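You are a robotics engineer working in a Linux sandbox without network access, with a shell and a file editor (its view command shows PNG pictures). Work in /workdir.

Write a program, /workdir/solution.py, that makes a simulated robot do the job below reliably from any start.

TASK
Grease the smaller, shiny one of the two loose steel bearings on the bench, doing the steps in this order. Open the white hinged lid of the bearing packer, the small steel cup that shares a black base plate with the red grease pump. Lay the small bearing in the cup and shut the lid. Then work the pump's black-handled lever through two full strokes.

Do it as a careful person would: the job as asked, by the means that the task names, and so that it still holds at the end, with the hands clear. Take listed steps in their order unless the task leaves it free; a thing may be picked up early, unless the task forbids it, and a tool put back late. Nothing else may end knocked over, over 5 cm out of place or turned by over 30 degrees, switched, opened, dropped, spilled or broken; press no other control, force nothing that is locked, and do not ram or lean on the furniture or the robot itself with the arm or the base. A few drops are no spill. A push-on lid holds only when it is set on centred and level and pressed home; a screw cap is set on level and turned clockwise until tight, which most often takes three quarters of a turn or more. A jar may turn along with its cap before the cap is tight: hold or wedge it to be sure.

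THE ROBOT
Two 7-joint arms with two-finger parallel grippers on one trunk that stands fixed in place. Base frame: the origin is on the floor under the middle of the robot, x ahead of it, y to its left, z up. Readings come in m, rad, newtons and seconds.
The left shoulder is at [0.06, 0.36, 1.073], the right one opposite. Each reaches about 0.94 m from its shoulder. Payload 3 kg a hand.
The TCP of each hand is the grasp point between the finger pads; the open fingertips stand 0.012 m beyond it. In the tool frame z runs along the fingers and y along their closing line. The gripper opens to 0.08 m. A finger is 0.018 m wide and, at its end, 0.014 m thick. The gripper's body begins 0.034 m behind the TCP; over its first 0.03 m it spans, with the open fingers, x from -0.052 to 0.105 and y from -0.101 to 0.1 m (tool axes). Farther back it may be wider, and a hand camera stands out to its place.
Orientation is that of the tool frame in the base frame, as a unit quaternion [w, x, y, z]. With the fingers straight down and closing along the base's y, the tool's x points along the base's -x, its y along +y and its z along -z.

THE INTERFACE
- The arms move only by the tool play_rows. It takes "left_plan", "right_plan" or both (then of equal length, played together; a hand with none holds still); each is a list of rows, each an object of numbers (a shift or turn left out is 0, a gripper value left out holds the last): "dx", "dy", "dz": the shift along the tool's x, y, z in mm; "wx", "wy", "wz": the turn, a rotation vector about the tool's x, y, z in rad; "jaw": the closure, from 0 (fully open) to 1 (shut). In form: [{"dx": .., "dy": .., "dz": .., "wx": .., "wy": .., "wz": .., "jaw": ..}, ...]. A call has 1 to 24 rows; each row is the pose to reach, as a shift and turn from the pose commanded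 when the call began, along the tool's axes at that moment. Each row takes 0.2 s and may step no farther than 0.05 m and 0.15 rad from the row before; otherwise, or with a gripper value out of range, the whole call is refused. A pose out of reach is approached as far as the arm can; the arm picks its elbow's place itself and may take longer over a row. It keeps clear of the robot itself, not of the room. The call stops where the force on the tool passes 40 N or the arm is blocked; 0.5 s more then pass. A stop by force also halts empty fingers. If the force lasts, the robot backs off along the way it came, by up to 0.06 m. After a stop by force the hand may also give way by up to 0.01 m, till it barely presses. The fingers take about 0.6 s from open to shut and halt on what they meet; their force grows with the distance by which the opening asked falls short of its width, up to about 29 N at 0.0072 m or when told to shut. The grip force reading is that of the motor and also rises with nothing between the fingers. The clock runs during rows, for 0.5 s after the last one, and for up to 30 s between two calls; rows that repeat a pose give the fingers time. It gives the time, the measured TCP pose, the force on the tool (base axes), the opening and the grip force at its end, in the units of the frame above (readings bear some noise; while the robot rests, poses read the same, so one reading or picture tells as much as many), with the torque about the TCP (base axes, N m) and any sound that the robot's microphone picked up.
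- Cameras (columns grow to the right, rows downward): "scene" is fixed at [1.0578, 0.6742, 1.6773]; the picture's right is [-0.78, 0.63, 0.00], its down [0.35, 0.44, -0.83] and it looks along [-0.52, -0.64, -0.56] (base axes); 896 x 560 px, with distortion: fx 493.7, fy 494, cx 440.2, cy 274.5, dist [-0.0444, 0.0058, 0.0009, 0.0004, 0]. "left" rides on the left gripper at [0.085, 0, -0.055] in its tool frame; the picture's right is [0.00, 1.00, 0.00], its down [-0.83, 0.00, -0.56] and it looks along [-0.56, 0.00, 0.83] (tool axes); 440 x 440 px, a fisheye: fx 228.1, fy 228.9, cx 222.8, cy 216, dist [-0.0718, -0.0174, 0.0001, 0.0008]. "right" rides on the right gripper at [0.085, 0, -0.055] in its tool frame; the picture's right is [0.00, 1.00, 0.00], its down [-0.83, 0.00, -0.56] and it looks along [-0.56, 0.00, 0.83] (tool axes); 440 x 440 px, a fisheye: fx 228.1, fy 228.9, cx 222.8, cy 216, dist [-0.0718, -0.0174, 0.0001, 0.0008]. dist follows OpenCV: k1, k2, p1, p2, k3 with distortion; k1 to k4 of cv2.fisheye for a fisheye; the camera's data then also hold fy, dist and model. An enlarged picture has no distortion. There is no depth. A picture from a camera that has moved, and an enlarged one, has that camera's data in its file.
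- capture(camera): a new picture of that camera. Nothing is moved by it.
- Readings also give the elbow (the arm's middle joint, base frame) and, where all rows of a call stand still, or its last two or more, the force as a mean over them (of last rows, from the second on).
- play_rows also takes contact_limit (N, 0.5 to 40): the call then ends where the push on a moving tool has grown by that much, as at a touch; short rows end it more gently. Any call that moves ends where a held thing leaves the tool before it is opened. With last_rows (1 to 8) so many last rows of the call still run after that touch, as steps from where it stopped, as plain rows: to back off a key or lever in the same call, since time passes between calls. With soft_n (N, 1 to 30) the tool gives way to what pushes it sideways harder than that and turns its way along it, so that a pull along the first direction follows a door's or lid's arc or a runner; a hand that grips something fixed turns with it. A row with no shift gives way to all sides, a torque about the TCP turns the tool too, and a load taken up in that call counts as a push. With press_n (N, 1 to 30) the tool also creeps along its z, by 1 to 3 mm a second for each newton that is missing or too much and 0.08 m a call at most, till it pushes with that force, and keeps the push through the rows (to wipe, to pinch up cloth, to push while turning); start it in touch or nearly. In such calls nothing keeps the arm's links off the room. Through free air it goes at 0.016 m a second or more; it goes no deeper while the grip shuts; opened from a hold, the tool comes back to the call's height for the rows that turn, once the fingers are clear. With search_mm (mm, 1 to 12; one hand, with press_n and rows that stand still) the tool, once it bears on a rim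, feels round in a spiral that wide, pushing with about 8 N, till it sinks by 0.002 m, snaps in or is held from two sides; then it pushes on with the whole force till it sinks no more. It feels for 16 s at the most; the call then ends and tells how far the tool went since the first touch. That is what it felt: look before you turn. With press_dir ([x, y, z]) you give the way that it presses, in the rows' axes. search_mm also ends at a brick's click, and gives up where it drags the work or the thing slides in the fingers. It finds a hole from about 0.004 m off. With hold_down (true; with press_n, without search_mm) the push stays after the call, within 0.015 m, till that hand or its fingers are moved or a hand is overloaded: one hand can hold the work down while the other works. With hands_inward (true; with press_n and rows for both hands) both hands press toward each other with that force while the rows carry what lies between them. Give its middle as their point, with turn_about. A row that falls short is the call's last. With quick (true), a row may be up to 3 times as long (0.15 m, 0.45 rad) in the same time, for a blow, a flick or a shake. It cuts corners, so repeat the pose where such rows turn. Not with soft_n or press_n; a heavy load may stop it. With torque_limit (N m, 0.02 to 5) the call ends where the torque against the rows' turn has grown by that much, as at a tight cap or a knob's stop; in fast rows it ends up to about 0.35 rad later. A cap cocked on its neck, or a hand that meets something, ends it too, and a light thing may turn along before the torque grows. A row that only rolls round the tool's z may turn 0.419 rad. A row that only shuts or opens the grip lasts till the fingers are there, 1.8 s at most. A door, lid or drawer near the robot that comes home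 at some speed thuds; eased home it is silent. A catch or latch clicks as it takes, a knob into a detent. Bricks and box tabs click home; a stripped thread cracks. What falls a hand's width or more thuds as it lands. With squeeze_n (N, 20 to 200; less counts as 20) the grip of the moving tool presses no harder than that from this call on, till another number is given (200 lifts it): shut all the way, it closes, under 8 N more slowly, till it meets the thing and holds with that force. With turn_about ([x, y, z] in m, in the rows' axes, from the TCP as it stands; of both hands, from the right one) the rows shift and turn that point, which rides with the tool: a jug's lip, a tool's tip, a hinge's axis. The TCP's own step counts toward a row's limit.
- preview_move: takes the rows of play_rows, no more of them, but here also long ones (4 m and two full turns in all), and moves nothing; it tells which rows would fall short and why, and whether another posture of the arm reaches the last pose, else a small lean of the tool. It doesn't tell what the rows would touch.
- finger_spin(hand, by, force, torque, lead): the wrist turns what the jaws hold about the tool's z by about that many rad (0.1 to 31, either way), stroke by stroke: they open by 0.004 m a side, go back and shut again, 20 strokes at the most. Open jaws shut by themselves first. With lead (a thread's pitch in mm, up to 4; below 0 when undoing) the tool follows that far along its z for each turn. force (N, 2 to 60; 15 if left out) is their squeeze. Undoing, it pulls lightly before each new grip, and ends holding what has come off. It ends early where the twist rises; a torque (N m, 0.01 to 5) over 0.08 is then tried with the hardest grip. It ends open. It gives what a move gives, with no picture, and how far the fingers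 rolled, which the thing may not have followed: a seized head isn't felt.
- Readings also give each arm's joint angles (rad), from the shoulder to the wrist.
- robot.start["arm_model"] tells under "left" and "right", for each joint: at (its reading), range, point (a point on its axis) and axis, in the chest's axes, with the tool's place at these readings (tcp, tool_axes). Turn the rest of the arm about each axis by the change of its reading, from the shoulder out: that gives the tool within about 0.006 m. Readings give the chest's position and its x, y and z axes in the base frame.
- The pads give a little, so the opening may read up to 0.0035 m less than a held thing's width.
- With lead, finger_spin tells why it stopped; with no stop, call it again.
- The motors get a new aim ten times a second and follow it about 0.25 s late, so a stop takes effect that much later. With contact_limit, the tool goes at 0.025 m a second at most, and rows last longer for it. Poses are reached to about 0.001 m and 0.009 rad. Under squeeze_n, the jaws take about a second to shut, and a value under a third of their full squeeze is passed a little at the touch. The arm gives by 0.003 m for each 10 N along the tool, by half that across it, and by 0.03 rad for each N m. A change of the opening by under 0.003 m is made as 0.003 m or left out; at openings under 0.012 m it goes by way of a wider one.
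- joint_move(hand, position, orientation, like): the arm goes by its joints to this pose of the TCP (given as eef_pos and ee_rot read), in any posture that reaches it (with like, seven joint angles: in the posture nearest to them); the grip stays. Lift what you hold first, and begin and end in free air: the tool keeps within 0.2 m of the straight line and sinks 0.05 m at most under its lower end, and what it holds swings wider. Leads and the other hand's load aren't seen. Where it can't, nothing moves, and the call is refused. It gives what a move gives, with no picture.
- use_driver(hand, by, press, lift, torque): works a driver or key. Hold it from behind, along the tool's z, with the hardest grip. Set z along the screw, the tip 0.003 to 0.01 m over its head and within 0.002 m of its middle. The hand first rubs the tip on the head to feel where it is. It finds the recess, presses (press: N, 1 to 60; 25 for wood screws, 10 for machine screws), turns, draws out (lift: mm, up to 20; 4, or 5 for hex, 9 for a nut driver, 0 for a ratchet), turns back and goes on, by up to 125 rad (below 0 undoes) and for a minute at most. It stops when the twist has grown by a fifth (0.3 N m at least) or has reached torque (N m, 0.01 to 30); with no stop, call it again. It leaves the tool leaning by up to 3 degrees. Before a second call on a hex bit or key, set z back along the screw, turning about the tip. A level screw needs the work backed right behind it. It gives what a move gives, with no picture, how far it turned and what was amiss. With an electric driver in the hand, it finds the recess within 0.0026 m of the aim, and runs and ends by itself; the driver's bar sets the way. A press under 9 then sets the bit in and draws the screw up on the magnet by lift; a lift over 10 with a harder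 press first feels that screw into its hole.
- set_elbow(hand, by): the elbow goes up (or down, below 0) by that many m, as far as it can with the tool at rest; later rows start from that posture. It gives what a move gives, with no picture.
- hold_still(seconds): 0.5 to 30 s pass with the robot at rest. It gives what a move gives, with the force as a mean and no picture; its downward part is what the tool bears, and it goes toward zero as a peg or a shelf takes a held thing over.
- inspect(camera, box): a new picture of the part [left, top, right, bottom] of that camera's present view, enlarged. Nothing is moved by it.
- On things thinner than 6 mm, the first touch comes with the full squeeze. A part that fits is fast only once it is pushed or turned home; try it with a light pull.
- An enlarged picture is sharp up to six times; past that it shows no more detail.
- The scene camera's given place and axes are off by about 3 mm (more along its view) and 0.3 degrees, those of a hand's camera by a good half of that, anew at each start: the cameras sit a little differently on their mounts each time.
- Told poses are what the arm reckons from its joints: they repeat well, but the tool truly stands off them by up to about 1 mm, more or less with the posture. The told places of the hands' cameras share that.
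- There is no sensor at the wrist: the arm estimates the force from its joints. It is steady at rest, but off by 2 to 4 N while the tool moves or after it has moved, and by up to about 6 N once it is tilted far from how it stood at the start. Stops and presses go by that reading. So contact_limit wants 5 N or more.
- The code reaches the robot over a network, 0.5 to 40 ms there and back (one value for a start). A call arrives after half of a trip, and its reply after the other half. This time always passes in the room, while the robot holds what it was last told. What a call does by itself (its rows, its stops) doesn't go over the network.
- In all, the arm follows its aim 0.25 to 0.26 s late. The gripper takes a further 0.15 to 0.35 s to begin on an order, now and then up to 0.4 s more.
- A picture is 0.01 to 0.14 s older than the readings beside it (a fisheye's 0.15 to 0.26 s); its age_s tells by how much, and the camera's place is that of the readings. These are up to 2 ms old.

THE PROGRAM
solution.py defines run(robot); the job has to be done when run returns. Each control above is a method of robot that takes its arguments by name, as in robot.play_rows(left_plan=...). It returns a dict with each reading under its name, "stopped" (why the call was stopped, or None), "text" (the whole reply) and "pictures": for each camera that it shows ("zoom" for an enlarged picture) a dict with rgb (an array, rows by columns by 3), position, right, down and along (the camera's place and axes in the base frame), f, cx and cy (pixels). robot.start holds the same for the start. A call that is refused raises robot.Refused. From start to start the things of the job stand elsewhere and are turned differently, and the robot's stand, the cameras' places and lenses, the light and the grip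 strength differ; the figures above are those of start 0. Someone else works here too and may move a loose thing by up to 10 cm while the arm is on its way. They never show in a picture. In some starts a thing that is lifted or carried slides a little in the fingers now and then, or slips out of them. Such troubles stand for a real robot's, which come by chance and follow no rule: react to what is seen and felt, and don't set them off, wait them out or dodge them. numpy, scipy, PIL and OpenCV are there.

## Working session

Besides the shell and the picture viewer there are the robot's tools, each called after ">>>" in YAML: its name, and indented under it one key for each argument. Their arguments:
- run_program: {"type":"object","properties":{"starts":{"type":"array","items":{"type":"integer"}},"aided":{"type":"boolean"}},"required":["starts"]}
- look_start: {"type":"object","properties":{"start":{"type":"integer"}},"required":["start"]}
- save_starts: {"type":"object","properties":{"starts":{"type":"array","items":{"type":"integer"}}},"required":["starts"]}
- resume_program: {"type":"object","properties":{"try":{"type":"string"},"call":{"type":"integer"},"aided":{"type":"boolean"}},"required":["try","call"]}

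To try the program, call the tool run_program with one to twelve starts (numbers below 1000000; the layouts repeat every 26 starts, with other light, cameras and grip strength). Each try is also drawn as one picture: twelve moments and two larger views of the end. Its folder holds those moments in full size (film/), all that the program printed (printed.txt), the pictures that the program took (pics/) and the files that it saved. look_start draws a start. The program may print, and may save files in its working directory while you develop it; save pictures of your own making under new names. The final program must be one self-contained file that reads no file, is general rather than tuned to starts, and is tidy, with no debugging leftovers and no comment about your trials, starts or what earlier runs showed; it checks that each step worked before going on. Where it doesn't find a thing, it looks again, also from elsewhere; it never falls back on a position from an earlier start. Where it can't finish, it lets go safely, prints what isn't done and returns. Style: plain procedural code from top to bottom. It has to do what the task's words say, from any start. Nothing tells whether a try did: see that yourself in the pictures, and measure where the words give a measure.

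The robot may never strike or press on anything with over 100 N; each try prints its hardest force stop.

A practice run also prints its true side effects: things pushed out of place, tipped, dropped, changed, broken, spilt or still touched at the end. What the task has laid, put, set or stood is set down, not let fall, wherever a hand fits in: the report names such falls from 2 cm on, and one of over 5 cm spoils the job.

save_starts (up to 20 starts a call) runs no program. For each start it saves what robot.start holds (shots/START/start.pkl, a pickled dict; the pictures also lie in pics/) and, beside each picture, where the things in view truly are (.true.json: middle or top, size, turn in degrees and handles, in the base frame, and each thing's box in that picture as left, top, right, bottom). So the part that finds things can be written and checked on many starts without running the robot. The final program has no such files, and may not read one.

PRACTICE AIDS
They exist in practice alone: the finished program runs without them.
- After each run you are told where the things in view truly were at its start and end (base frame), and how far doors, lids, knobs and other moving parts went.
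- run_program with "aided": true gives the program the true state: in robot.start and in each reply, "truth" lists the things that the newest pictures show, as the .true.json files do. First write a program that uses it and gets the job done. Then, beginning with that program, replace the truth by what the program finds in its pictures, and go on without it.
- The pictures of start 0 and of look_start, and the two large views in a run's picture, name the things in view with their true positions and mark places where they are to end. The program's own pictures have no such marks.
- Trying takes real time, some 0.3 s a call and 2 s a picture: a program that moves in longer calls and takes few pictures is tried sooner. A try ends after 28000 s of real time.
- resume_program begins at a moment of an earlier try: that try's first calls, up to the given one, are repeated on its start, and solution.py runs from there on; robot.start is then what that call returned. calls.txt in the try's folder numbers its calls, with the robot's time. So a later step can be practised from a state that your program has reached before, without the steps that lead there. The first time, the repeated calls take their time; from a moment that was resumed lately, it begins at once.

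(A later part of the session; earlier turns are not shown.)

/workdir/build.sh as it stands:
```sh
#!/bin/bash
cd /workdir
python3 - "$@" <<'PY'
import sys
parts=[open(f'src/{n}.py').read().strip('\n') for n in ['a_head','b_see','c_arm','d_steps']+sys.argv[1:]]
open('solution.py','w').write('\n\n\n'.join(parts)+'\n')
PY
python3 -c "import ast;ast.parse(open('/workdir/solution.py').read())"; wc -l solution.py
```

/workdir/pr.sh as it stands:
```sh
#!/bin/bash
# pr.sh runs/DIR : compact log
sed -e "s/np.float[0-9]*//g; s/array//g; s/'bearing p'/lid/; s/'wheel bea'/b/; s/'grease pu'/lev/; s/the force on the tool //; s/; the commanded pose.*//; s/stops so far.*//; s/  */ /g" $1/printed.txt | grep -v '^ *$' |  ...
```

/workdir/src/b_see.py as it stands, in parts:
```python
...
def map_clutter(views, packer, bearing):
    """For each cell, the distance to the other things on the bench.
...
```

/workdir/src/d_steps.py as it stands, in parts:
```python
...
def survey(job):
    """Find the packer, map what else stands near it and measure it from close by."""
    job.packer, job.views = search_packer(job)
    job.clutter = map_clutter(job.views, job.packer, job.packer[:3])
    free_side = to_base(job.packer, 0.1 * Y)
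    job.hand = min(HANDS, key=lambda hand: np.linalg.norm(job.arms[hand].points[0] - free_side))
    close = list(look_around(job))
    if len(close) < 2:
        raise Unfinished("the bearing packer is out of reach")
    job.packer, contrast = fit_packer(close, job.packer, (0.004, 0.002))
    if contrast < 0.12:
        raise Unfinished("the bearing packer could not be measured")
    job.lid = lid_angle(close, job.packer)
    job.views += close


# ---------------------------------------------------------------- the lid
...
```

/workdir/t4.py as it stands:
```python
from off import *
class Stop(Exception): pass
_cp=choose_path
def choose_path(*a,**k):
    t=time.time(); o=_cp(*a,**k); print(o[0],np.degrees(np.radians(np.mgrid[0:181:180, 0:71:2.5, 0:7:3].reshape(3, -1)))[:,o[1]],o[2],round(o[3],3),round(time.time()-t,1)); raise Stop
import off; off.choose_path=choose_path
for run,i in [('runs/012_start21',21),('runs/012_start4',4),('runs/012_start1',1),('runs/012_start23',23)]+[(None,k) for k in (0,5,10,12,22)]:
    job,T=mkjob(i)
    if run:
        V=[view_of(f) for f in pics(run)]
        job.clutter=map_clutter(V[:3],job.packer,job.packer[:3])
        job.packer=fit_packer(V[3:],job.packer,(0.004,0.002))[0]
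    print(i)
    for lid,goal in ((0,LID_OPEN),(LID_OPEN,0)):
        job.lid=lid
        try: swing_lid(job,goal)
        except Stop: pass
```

View /workdir/view/a.png

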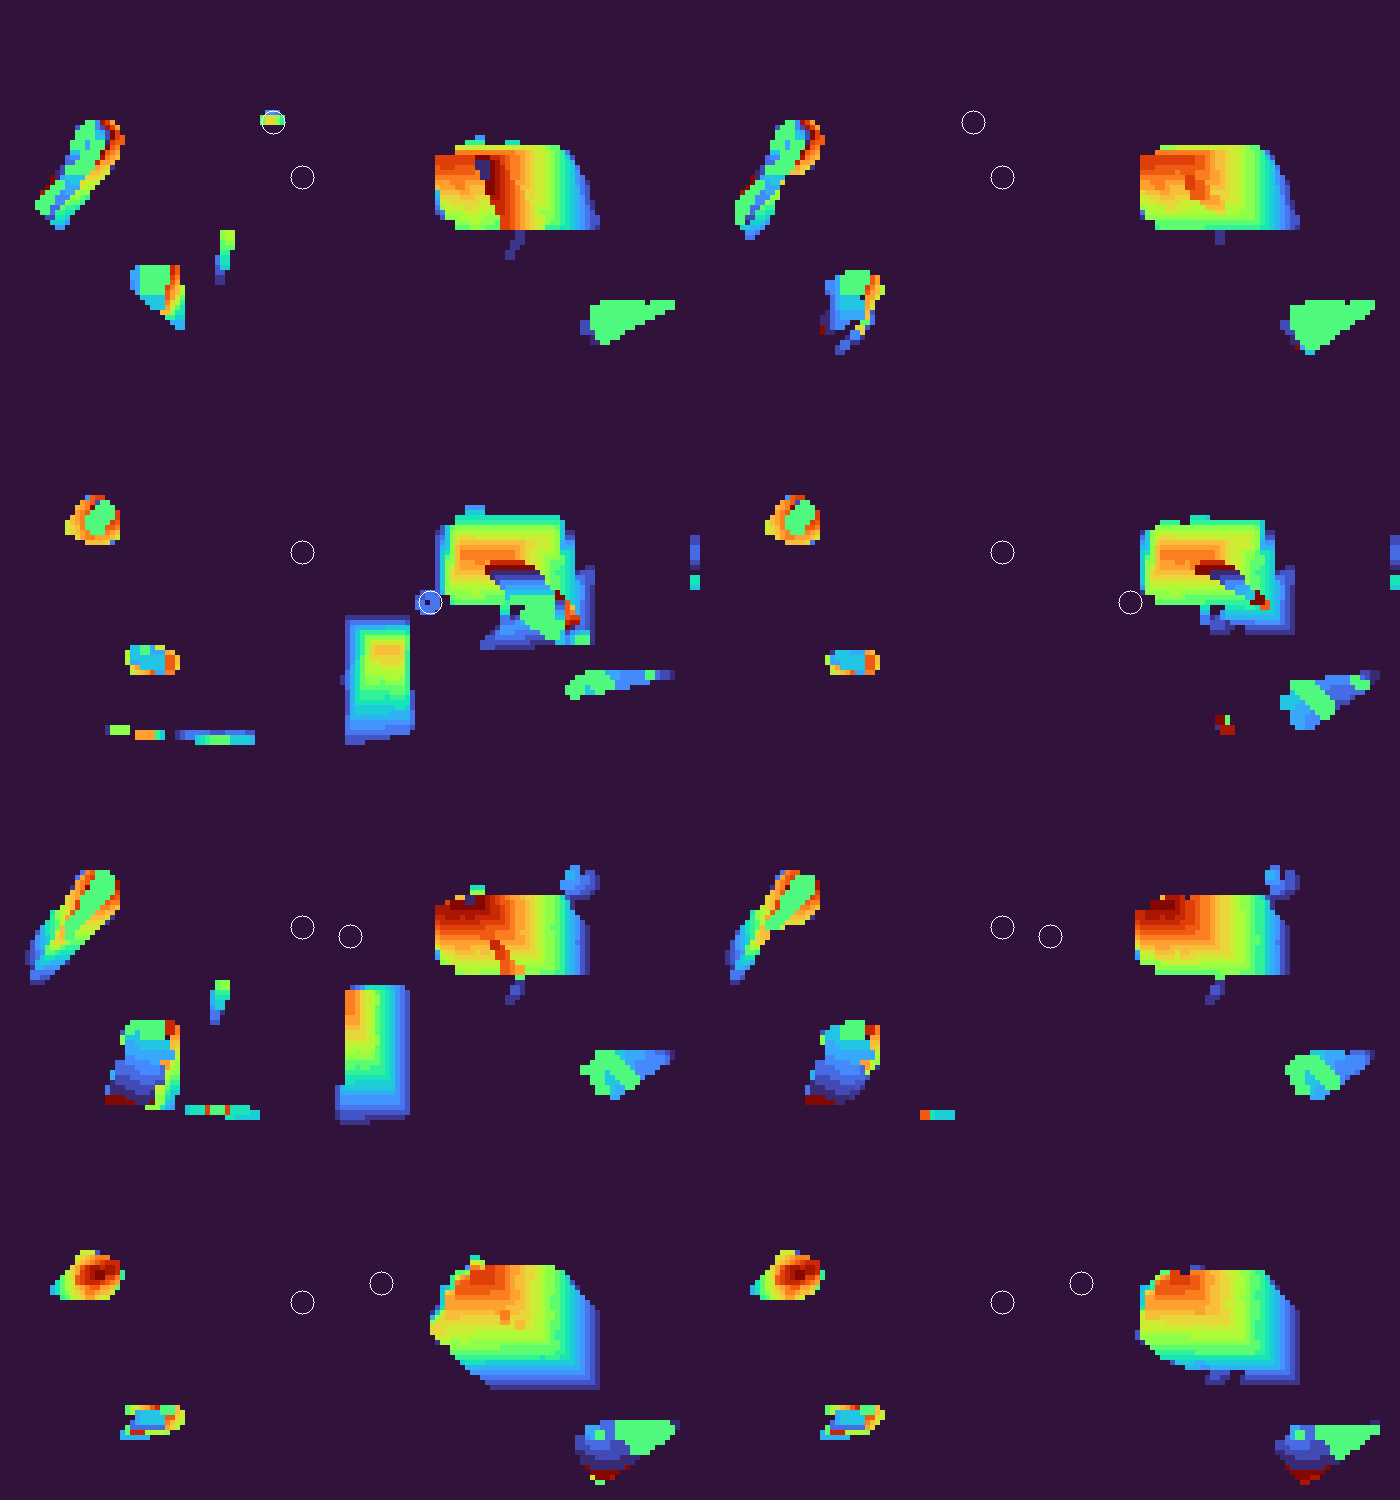

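View /workdir/view/b.png

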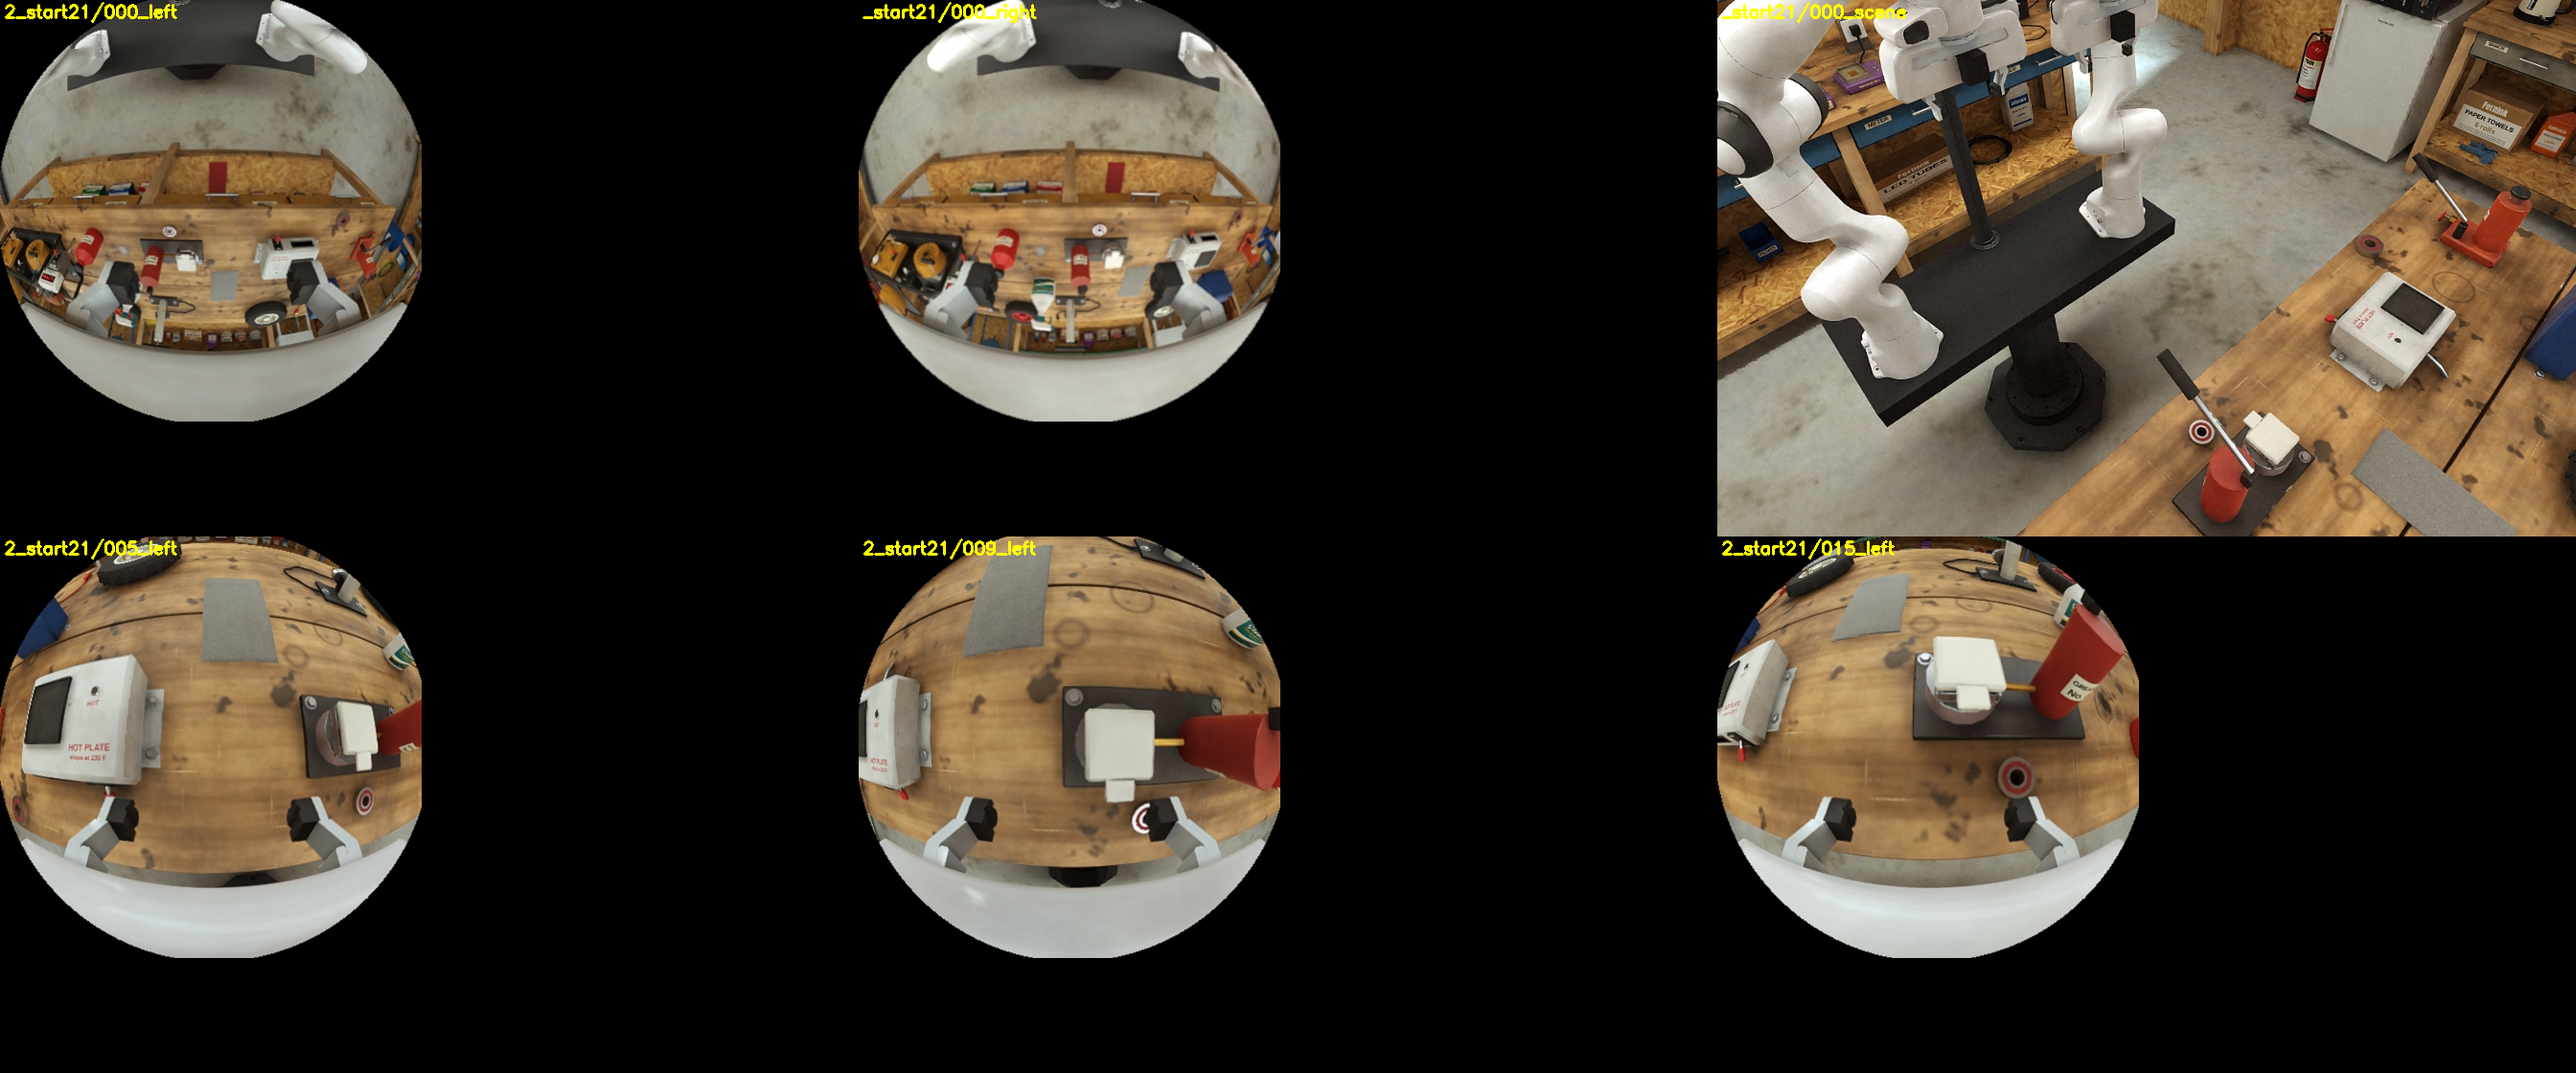

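```bash
cd /workdir; python3 - <<'E'
s=open('src/d_steps.py').read()
s=s.replace("""    job.views += close
""","""    job.views += close
    job.clutter = map_clutter(job.views, job.packer, job.packer[:3])
""")
open('src/d_steps.py','w').write(s)
E
sed -i 's/map_clutter(V\[:3\]/map_clutter(V/' t4.py; python3 t4.py | head -3; ./build.sh z_dev
```

```text
21
left [ 0. 55.  3.] [ 1.267  0.849 -0.853  1.761  0.796 -0.046 -3.106] 0.007 0.5
left [ 0.  52.5  6. ] [ 0.608  0.846 -0.343  1.143 -0.113  0.301 -2.604] 0.01 0.5
1012 solution.py
```

>>> run_program:
  starts: [1,4,21,23]
  aided: true

```text
start 1: the program ran to its end; ended at 162 s after 106 calls; force stops 0; side effects: none; picture: runs/013_start1/film.png
truly, at the start (base frame, m): bearing packer lid middle [0.747, 0.02, 0.974], turned to -0.0 degrees (shut 0.0, open 105.0); wheel bearing middle [0.768, 0.117, 0.907], turned -18.0 degrees; packer cup top [0.75, 0.02, 0.95], turned -90.0 degrees; grease pump lever middle [0.653, -0.11, 1.172], turned to -0.0 degrees (shut 0.0, open 30.0)
truly, at the end (base frame, m): bearing packer lid middle [0.747, 0.02, 0.974], turned to -0.0 degrees (shut 0.0, open 105.0); packer cup top [0.75, 0.02, 0.95], turned -90.0 degrees; grease pump lever middle [0.653, -0.11, 1.172], turned to -0.0 degrees (shut 0.0, open 30.0)
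truly, parts that move: bearing packer lid turns from 0 (shut) to 105 (open) degrees: -0 at the start, -0 to 105 on the way, -0 at the end; grease pump lever turns from 0 (shut) to 30 (open) degrees: -0 at the start, -0 to 30 on the way, -0 at the end; bearing heater switch turns from 0 (shut) to 50 (open) degrees: -0 at the start, -0 to -0 on the way, -0 at the end; plug drawer slides from 0 (shut) to 312 (open) mm: 0 at the start, 0 to 0 on the way, 0 at the end; spray bottle trigger turns from 0 (shut) to 20 (open) degrees: -0 at the start, -0 to -0 on the way, -0 at the end; tire pump handle slides from 0 (shut) to 150 (open) mm: -0 at the start, -0 to -0 on the way, -0 at the end; exhaust fan switch turns from 0 (shut) to 50 (open) degrees: -0 at the start, -0 to -0 on the way, -0 at the end

start 4: the program ran to its end; ended at 172 s after 109 calls; force stops 0; side effects: none; picture: runs/013_start4/film.png
truly, at the start (base frame, m): bearing packer lid middle [0.747, 0.07, 0.974], turned to -0.0 degrees (shut 0.0, open 105.0); wheel bearing middle [0.851, 0.325, 0.907], turned 85.0 degrees; packer cup top [0.75, 0.07, 0.95], turned -90.0 degrees; grease pump lever middle [0.653, -0.06, 1.172], turned to -0.0 degrees (shut 0.0, open 30.0)
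truly, at the end (base frame, m): bearing packer lid middle [0.747, 0.07, 0.974], turned to -0.0 degrees (shut 0.0, open 105.0); packer cup top [0.75, 0.07, 0.95], turned -90.0 degrees; grease pump lever middle [0.653, -0.06, 1.172], turned to -0.0 degrees (shut 0.0, open 30.0)
truly, parts that move: bearing packer lid turns from 0 (shut) to 105 (open) degrees: -0 at the start, -0 to 105 on the way, -0 at the end; grease pump lever turns from 0 (shut) to 30 (open) degrees: -0 at the start, -0 to 30 on the way, -0 at the end; plug drawer slides from 0 (shut) to 312 (open) mm: 0 at the start, 0 to 0 on the way, 0 at the end; bearing heater switch turns from 0 (shut) to 50 (open) degrees: -0 at the start, -0 to -0 on the way, -0 at the end; spray bottle trigger turns from 0 (shut) to 20 (open) degrees: -0 at the start, -0 to -0 on the way, -0 at the end; tire pump handle slides from 0 (shut) to 150 (open) mm: -0 at the start, -0 to -0 on the way, -0 at the end; exhaust fan switch turns from 0 (shut) to 50 (open) degrees: -0 at the start, -0 to -0 on the way, -0 at the end

start 21: the program ran to its end; ended at 174 s after 111 calls; force stops 0; side effects: none; picture: runs/013_start21/film.png
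truly, at the start (base frame, m): bearing packer lid middle [0.847, 0.02, 0.974], turned to -0.0 degrees (shut 0.0, open 105.0); wheel bearing middle [0.741, -0.039, 0.907], turned 12.0 degrees; packer cup top [0.85, 0.02, 0.95], turned -90.0 degrees; grease pump lever middle [0.753, -0.11, 1.172], turned to -0.0 degrees (shut 0.0, open 30.0)
truly, at the end (base frame, m): bearing packer lid middle [0.847, 0.02, 0.974], turned to -0.0 degrees (shut 0.0, open 105.0); packer cup top [0.85, 0.02, 0.95], turned -90.0 degrees; grease pump lever middle [0.753, -0.11, 1.172], turned to -0.0 degrees (shut 0.0, open 30.0)
truly, parts that move: bearing packer lid turns from 0 (shut) to 105 (open) degrees: -0 at the start, -0 to 105 on the way, -0 at the end; grease pump lever turns from 0 (shut) to 30 (open) degrees: -0 at the start, -0 to 30 on the way, -0 at the end; bearing heater switch turns from 0 (shut) to 50 (open) degrees: -0 at the start, -0 to -0 on the way, -0 at the end; plug drawer slides from 0 (shut) to 312 (open) mm: 0 at the start, 0 to 0 on the way, 0 at the end; spray bottle trigger turns from 0 (shut) to 20 (open) degrees: -0 at the start, -0 to -0 on the way, -0 at the end; tire pump handle slides from 0 (shut) to 150 (open) mm: -0 at the start, -0 to -0 on the way, -0 at the end; filter drawer slides from 0 (shut) to 312 (open) mm: 0 at the start, 0 to 0 on the way, 0 at the end

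start 23: the program ran to its end; ended at 193 s after 134 calls; force stops 0; side effects: none; picture: runs/013_start23/film.png
truly, at the start (base frame, m): bearing packer lid middle [0.684, -0.514, 0.974], turned to -0.0 degrees (shut 0.0, open 105.0); wheel bearing middle [0.771, -0.377, 0.907], turned -171.0 degrees; packer cup top [0.686, -0.516, 0.95], turned -135.0 degrees; grease pump lever middle [0.526, -0.54, 1.172], turned to -0.0 degrees (shut 0.0, open 30.0)
truly, at the end (base frame, m): bearing packer lid middle [0.684, -0.514, 0.974], turned to -0.0 degrees (shut 0.0, open 105.0); wheel bearing middle [0.687, -0.517, 0.957], turned 159.0 degrees; packer cup top [0.686, -0.516, 0.95], turned -135.0 degrees; grease pump lever middle [0.526, -0.54, 1.172], turned to -0.0 degrees (shut 0.0, open 30.0)
truly, parts that move: bearing packer lid turns from 0 (shut) to 105 (open) degrees: -0 at the start, -0 to 105 on the way, -0 at the end; grease pump lever turns from 0 (shut) to 30 (open) degrees: -0 at the start, -0 to 30 on the way, -0 at the end; bearing heater switch turns from 0 (shut) to 50 (open) degrees: -0 at the start, -0 to -0 on the way, -0 at the end; plug drawer slides from 0 (shut) to 312 (open) mm: 0 at the start, 0 to 0 on the way, 0 at the end; spray bottle trigger turns from 0 (shut) to 20 (open) degrees: -0 at the start, -0 to -0 on the way, -0 at the end; tire pump handle slides from 0 (shut) to 150 (open) mm: -0 at the start, -0 to -0 on the way, -0 at the end; exhaust fan switch turns from 0 (shut) to 50 (open) degrees: -0 at the start, -0 to -0 on the way, -0 at the end
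```

```bash
cd /workdir; ./pr.sh runs/013_start21 | tail -n +18 | cut -c1-150
```

```text
choose_path [0.5s]: ('left', 65, ([ 1.16, 0.75, -0.73, 1.78, 0.7 , -0.06, -3.12]), (0.008))
 #13 t=19.5 play l n=1 p=[-0.1517 0.0389 0.1427] F=[2.3, 0.8, 2.3] w=0.0521 g=0.2 
 #14 t=25.0 join l dj=0.15 p=[-0.0932 0.0025 0.1961] F=[1.8, 2.9, 2.4] w=0.0521 g=0.1 
 #15 t=26.0 join l dj=0.08 p=[-0.0948 0.0057 0.1077] F=[1.6, 1.1, 2.4] w=0.0521 g=0.1 
 #16 t=28.5 play l n=3 p=[-0.0551 -0.0001 0.0777] F=[0.3, 1.7, 4.1] w=0.0521 g=0.1 
 #17 t=30.4 play l n=1 p=[-0.0548 -0.0006 0.0773] F=[3.1, -0.2, 3.0] w=0.031 g=17.1 
 #18 t=35.8 play l n=24 p=[ 0.0598 -0.0011 0.1682] F=[-1.1, -1.9, 1.5] w=0.0307 g=14.4 
 #19 t=36.7 play l n=2 p=[ 0.0612 -0.0009 0.1679] F=[-1.4, -0.5, -0.5] w=0.0307 g=14.1 
 #20 t=37.6 play l n=2 p=[ 0.0639 -0.0009 0.1672] F=[-1.5, -0.3, 1.2] w=0.0307 g=13.9 
 #21 t=38.5 play l n=2 p=[ 0.0658 -0.0012 0.1668] F=[-0.6, 0.0, -0.6] w=0.0307 g=14.0 
 #22 t=39.4 play l n=2 p=[ 0.0671 -0.0011 0.1662] F=[-0.5, -1.9, 1.5] w=0.0307 g=13.7 
 #23 t=40.3 play l n=2 p=[ 0.0691 -0.001 0.1658] F=[-0.8, -1.5, 1.5] w=0.0307 g=13.5 
 #24 t=41.9 play l n=2 p=[ 0.0694 -0.0011 0.1658] F=[-14.7, 3.2, 0.0] w=0.0304 g=16.3 
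 #25 t=43.8 play l n=1 p=[ 0.0694 -0.0011 0.1659] F=[-0.4, 2.0, 1.4] w=0.0515 g=0.0 
 #26 t=45.7 play l n=7 p=[0.0248 0.006 0.2005] F=[3.3, 1.7, 1.2] w=0.0515 g=0.1 
 #28 capture left {lid: 105.0, b: ([0.741, -0.039, 0.907], 0), lev: -0.0}
lid_angle [0.1s]: 103.5
 #29 capture scene {lid: 105.0, b: ([0.741, -0.039, 0.907], 0), lev: -0.0}
 #31 capture left {lid: 105.0, b: ([0.741, -0.039, 0.907], 0), lev: -0.0}
 #33 capture right {lid: 105.0, b: ([0.741, -0.039, 0.907], 0), lev: -0.0}
find_bearing [0.3s]: ((([ 0.7365, -0.0377, 0.9142]), 'err mm', ([-4.5, 1.3, 0.2])), 0.43)
choose_path [0.0s]: ('left', 26, ([ 0.46, 0.38, 0.07, 1.63, -0.04, 0.61, -3.12]), (0.032))
 #34 t=50.4 play l n=1 p=[0.0245 0.0061 0.201 ] F=[1.5, 2.9, 1.6] w=0.0795 g=0.0 
 #35 t=52.8 join l dj=0.01 p=[-0.2351 0.0149 0.5706] F=[2.9, 1.4, 1.7] w=0.0795 g=0.0 
 #36 t=54.3 join l dj=0.03 p=[-0.1345 -0.0353 0.2134] F=[0.6, 1.2, 1.9] w=0.0795 g=0.0 
 #38 capture left {lid: 105.0, b: ([0.741, -0.039, 0.907], 0), lev: -0.0}
find_bearing [0.0s]: ((([ 0.742 , -0.0377, 0.9142]), 'err mm', ([1. , 1.3, 0.2])), 0.45)
plan_carry [1.2s]: ('left', 'margin', (0.017), 'lean', 38, 'yaws', [-15, -15], 'mid', ([-0.0546, -0.0291, 0.1035]), 'bearing', ([-0.1091, -0.0582, 0.0
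 #39 t=58.0 play l n=1 p=[-0.1346 -0.0351 0.2138] F=[0.5, 1.5, 2.0] w=0.0716 g=0.1 
 #40 t=59.5 join l dj=0.01 p=[-0.1094 -0.0585 0.0934] F=[2.0, 2.8, 0.7] w=0.0716 g=0.1 
 #42 capture left {lid: 105.0, b: ([0.741, -0.039, 0.907], 0), lev: -0.0}
find_bearing [0.0s]: ((([ 0.741 , -0.0382, 0.9142]), 'err mm', ([0. , 0.8, 0.2])), 0.45)
 #43 t=63.7 play l n=13 p=[-0.1098 -0.0586 0.0434] F=[1.1, 0.7, 2.5] w=0.0716 g=0.1 
 #45 capture left {lid: 105.0, b: ([0.741, -0.039, 0.907], 0), lev: -0.0}
find_bearing [0.0s]: ((([ 0.7415, -0.0382, 0.9142]), 'err mm', ([0.5, 0.8, 0.2])), 0.36)
 #46 t=66.6 play l n=7 p=[-0.1099 -0.0589 0.0184] F=[1.9, 1.6, 2.3] w=0.0716 g=0.0 
 #47 t=68.2 play l n=1 p=[-0.1099 -0.0589 0.0184] F=[1.3, 1.7, 1.5] w=0.0475 g=27.2 
pick_bearing [0.1s]: True
 #48 t=72.0 play l n=16 p=[-0.0007 -0.0001 0.1138] F=[0.8, 1.1, 1.3] w=0.0475 g=26.9 
 #50 capture left {lid: 105.0, b: ([0.851, 0.02, 1.003], 0), lev: -0.0}
fit_bearing [0.0s]: ((([0.8503, 0.0211, 1.011 ]), 'err mm', ([-0.7, 1.1, 1. ])), 'moved', ([-0.7, 0.3, 0.7]), 'tilt', ([0.04, 0.02]), 0.29)
 #51 t=73.7 play l n=1 p=[ 0.0004 -0.0009 0.1135] F=[2.0, 1.8, 0.1] w=0.0475 g=27.5 
 #52 t=76.7 play l n=12 p=[0.0006 0.0002 0.0917] F=[0.8, 2.1, 2.4] w=0.0475 g=26.5 
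 #54 capture left {lid: 105.0, b: ([0.852, 0.021, 0.98], 0), lev: -0.0}
fit_bearing [0.0s]: ((([0.8512, 0.0211, 0.9878]), 'err mm', ([-0.8, 0.1, 0.8])), 'moved', ([-0.5, 0.7, 0.5]), 'tilt', ([0.03, 0.02]), 0.24)
 #55 t=78.4 play l n=1 p=[ 0.0001 -0.0006 0.0907] F=[0.6, 1.6, 1.6] w=0.0475 g=27.1 
 #56 t=80.1 play l n=6 p=[ 0.0008 -0.0008 0.0809] F=[0.4, 1.4, 1.8] w=0.0475 g=27.4 
 #57 t=81.8 play l n=1 p=[ 0.0009 -0.0008 0.0809] F=[1.3, 1.0, 2.7] w=0.0554 g=0.1 
 #58 t=83.1 play l n=4 p=[-0.0002 -0.0001 0.1137] F=[1.0, 2.1, 0.8] w=0.0554 g=0.1 
 #60 capture left {lid: 105.0, b: ([0.855, 0.019, 0.957], 0), lev: -0.0}
find_bearing [0.0s]: ((([0.854 , 0.0203, 0.9642]), 'err mm', ([-1. , 1.3, 0.2])), 0.28)
fit_bearing [0.0s]: ((([0.8544, 0.0199, 0.9634]), 'err mm', ([-0.6, 0.9, -0.6])), 'moved', ([ 0.4, -0.3, -0.9]), 'tilt', ([-0.03, 0.02]), 0.28)
bearing_in_cup [0.0s]: True
choose_path [0.5s]: ('left', 65, ([ 0.62, 0.83, -0.35, 1.16, -0.12, 0.3 , -2.59]), (0.011))
 #61 t=85.8 play l n=1 p=[-0.0001 -0.0001 0.1137] F=[1.0, 2.3, 0.8] w=0.0515 g=0.0 
 #62 t=87.6 join l dj=0.02 p=[-0.0012 -0.0011 0.2416] F=[1.5, 1.6, 2.4] w=0.0515 g=0.1 
 #63 t=89.7 join l dj=0.06 p=[0.0197 0.0127 0.324 ] F=[1.6, 2.4, 0.9] w=0.0515 g=0.0 
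 #64 t=90.7 join l dj=0.10 p=[0.0299 0.0047 0.1969] F=[1.6, 1.1, 1.4] w=0.0515 g=0.1 
 #65 t=93.2 play l n=3 p=[0.069 0.0003 0.1656] F=[1.2, 1.6, 1.9] w=0.0515 g=0.1 
 #66 t=95.4 play l n=1 p=[ 0.0691 -0.0008 0.1652] F=[-1.7, 0.9, 1.8] w=0.0307 g=15.7 
 #67 t=100.8 play l n=24 p=[-0.0552 -0.0002 0.0903] F=[-1.7, 0.3, 5.2] w=0.0314 g=17.8 
 #68 t=101.7 play l n=2 p=[-0.0552 -0.0004 0.0886] F=[-3.5, 0.7, 4.6] w=0.031 g=16.9 
 #69 t=102.6 play l n=2 p=[-0.0558 -0.0002 0.086 ] F=[-3.7, 0.8, 5.5] w=0.031 g=17.2 
 #70 t=103.5 play l n=2 p=[-0.056 -0.0003 0.0837] F=[-4.0, 0.9, 5.3] w=0.031 g=17.6 
 #71 t=104.4 play l n=2 p=[-0.0564 -0.0003 0.0814] F=[-3.0, 0.6, 5.1] w=0.031 g=17.6 
 #72 t=105.3 play l n=2 p=[-0.0564 -0.0001 0.0806] F=[-3.9, 0.0, 5.4] w=0.031 g=17.4 
 #73 t=106.2 play l n=2 p=[-0.0566 -0.0003 0.0785] F=[-2.8, 1.0, 5.4] w=0.031 g=17.5 
 #74 t=107.2 play l n=2 p=[-0.0566 -0.0003 0.0785] F=[-2.7, 1.0, 8.1] w=0.031 g=17.5 
 #75 t=108.1 play l n=2 p=[-0.0566 -0.0003 0.0784] F=[-2.5, 1.4, 11.2] w=0.031 g=18.0 
 #76 t=110.0 play l n=1 p=[-0.0566 -0.0003 0.0784] F=[2.0, 2.2, 3.2] w=0.0521 g=0.1 
 #77 t=111.8 play l n=6 p=[-0.1033 0.006 0.1099] F=[1.8, 2.1, 0.8] w=0.0521 g=0.1 
 #79 capture left {lid: -0.0, b: ([0.855, 0.019, 0.957], 0), lev: -0.0}
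lid_angle [0.1s]: 0.0
choose_path [0.1s]: ('right', 6, ([ 0.38, 0.51, -0.01, 0.94, -0.03, 1.62, 0.37]), (0.039))
 #80 t=117.6 join l dj=0.02 p=[-0.5377 0.0996 0.5516] F=[1.5, 0.9, -0.4] w=0.0521 g=0.3 
 #81 t=118.7 play r n=1 p=[-0.5454 -0.1578 0.5668] F=[0.8, 1.1, -0.9] w=0.0601 g=0.0 
 #82 t=120.9 join r dj=0.04 p=[-0.1379 -0.1304 0.3401] F=[0.4, 0.0, -1.0] w=0.0601 g=0.1 
 #83 t=124.4 play r n=15 p=[-0.1324 -0.1298 0.2805] F=[-0.9, 1.1, -1.6] w=0.0601 g=0.0 
 #84 t=125.5 play r n=1 p=[-0.1324 -0.1299 0.2805] F=[-1.1, 1.7, -2.0] w=0.0205 g=26.9 
 #85 t=129.2 play r n=16 p=[-0.1494 -0.1301 0.2113] F=[-1.4, -1.3, 19.0] w=0.0205 g=27.0 
 #86 t=130.6 play r n=4 p=[-0.1496 -0.1303 0.2087] F=[0.7, -3.2, 17.0] w=0.0205 g=27.3 
 #87 t=131.9 play r n=4 p=[-0.1496 -0.1302 0.206 ] F=[-4.4, -3.5, 19.1] w=0.0205 g=27.0 
 #88 t=133.2 play r n=4 p=[-0.1495 -0.1301 0.2043] F=[-4.8, -3.6, 19.5] w=0.0205 g=27.1 
 #89 t=134.5 play r n=4 p=[-0.1493 -0.1301 0.2014] F=[-4.9, -4.4, 18.8] w=0.0205 g=26.9 
 #90 t=135.8 play r n=4 p=[-0.1495 -0.1299 0.1991] F=[-4.4, -3.5, 20.6] w=0.0205 g=26.9 
 #91 t=137.1 play r n=4 p=[-0.1491 -0.1301 0.1967] F=[-3.7, -4.8, 18.3] w=0.0205 g=27.3 
 #92 t=138.4 play r n=4 p=[-0.1493 -0.1301 0.194 ] F=[-3.5, -2.2, 21.9] w=0.0205 g=27.0 
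 #93 t=139.8 play r n=4 p=[-0.1489 -0.13 0.1918] F=[-8.4, -3.0, 19.8] w=0.0205 g=26.9 heard: thud
 #94 t=141.1 play r n=4 p=[-0.1487 -0.13 0.1889] F=[-8.7, -6.1, 19.6] w=0.0205 g=27.1 
 #95 t=142.4 play r n=4 p=[-0.1486 -0.13 0.1889] F=[-6.1, -5.9, 24.7] w=0.0205 g=27.0 
 #96 t=146.3 play r n=17 p=[-0.133 -0.1302 0.28 ] F=[-8.9, -4.3, 1.1] w=0.0205 g=26.8 
stroke [0.0s]: True
 #97 t=150.0 play r n=16 p=[-0.1497 -0.1301 0.2101] F=[-5.2, -3.0, 17.7] w=0.0205 g=27.0 
 #98 t=151.4 play r n=4 p=[-0.1496 -0.13 0.2079] F=[-4.7, -1.7, 16.3] w=0.0205 g=26.5 
 #99 t=152.8 play r n=4 p=[-0.1497 -0.1301 0.2052] F=[-4.4, -3.1, 17.6] w=0.0205 g=27.1 
 #100 t=154.1 play r n=4 p=[-0.1497 -0.13 0.2027] F=[-5.2, -2.2, 16.4] w=0.0205 g=27.1 
 #101 t=155.4 play r n=4 p=[-0.1497 -0.1302 0.2006] F=[-5.0, -3.0, 19.6] w=0.0205 g=27.4 
 #102 t=156.7 play r n=4 p=[-0.1497 -0.1301 0.1987] F=[-7.5, -2.5, 18.8] w=0.0205 g=27.2 
 #103 t=158.0 play r n=4 p=[-0.1497 -0.1301 0.1956] F=[-9.2, -6.3, 20.7] w=0.0205 g=26.9 
 #104 t=159.3 play r n=4 p=[-0.1493 -0.1302 0.1933] F=[-9.0, -2.5, 18.7] w=0.0205 g=27.5 heard: thud
 #105 t=160.7 play r n=4 p=[-0.1494 -0.1302 0.1912] F=[-10.5, -5.8, 20.2] w=0.0205 g=26.7 
 #106 t=162.2 play r n=4 p=[-0.1489 -0.13 0.1892] F=[-9.8, -5.6, 20.7] w=0.0205 g=27.2 
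 #107 t=163.5 play r n=4 p=[-0.1488 -0.13 0.189 ] F=[-7.9, -5.7, 26.3] w=0.0205 g=26.8 
 #108 t=167.4 play r n=17 p=[-0.1333 -0.1303 0.2801] F=[-7.4, 0.3, -2.3] w=0.0205 g=27.4 
stroke [0.1s]: True
 #109 t=169.1 play r n=1 p=[-0.1333 -0.1303 0.2801] F=[1.5, 1.9, -2.4] w=0.0604 g=0.0 
 #110 t=171.1 play r n=7 p=[-0.136 -0.13 0.3419] F=[-1.2, 1.4, -0.5] w=0.0604 g=0.1 
The bearing is greased.
 #111 t=173.5 join r dj=0.00 p=[-0.5461 -0.1582 0.5671] F=[0.8, 0.8, -1.4] w=0.0604 g=0.1 
```

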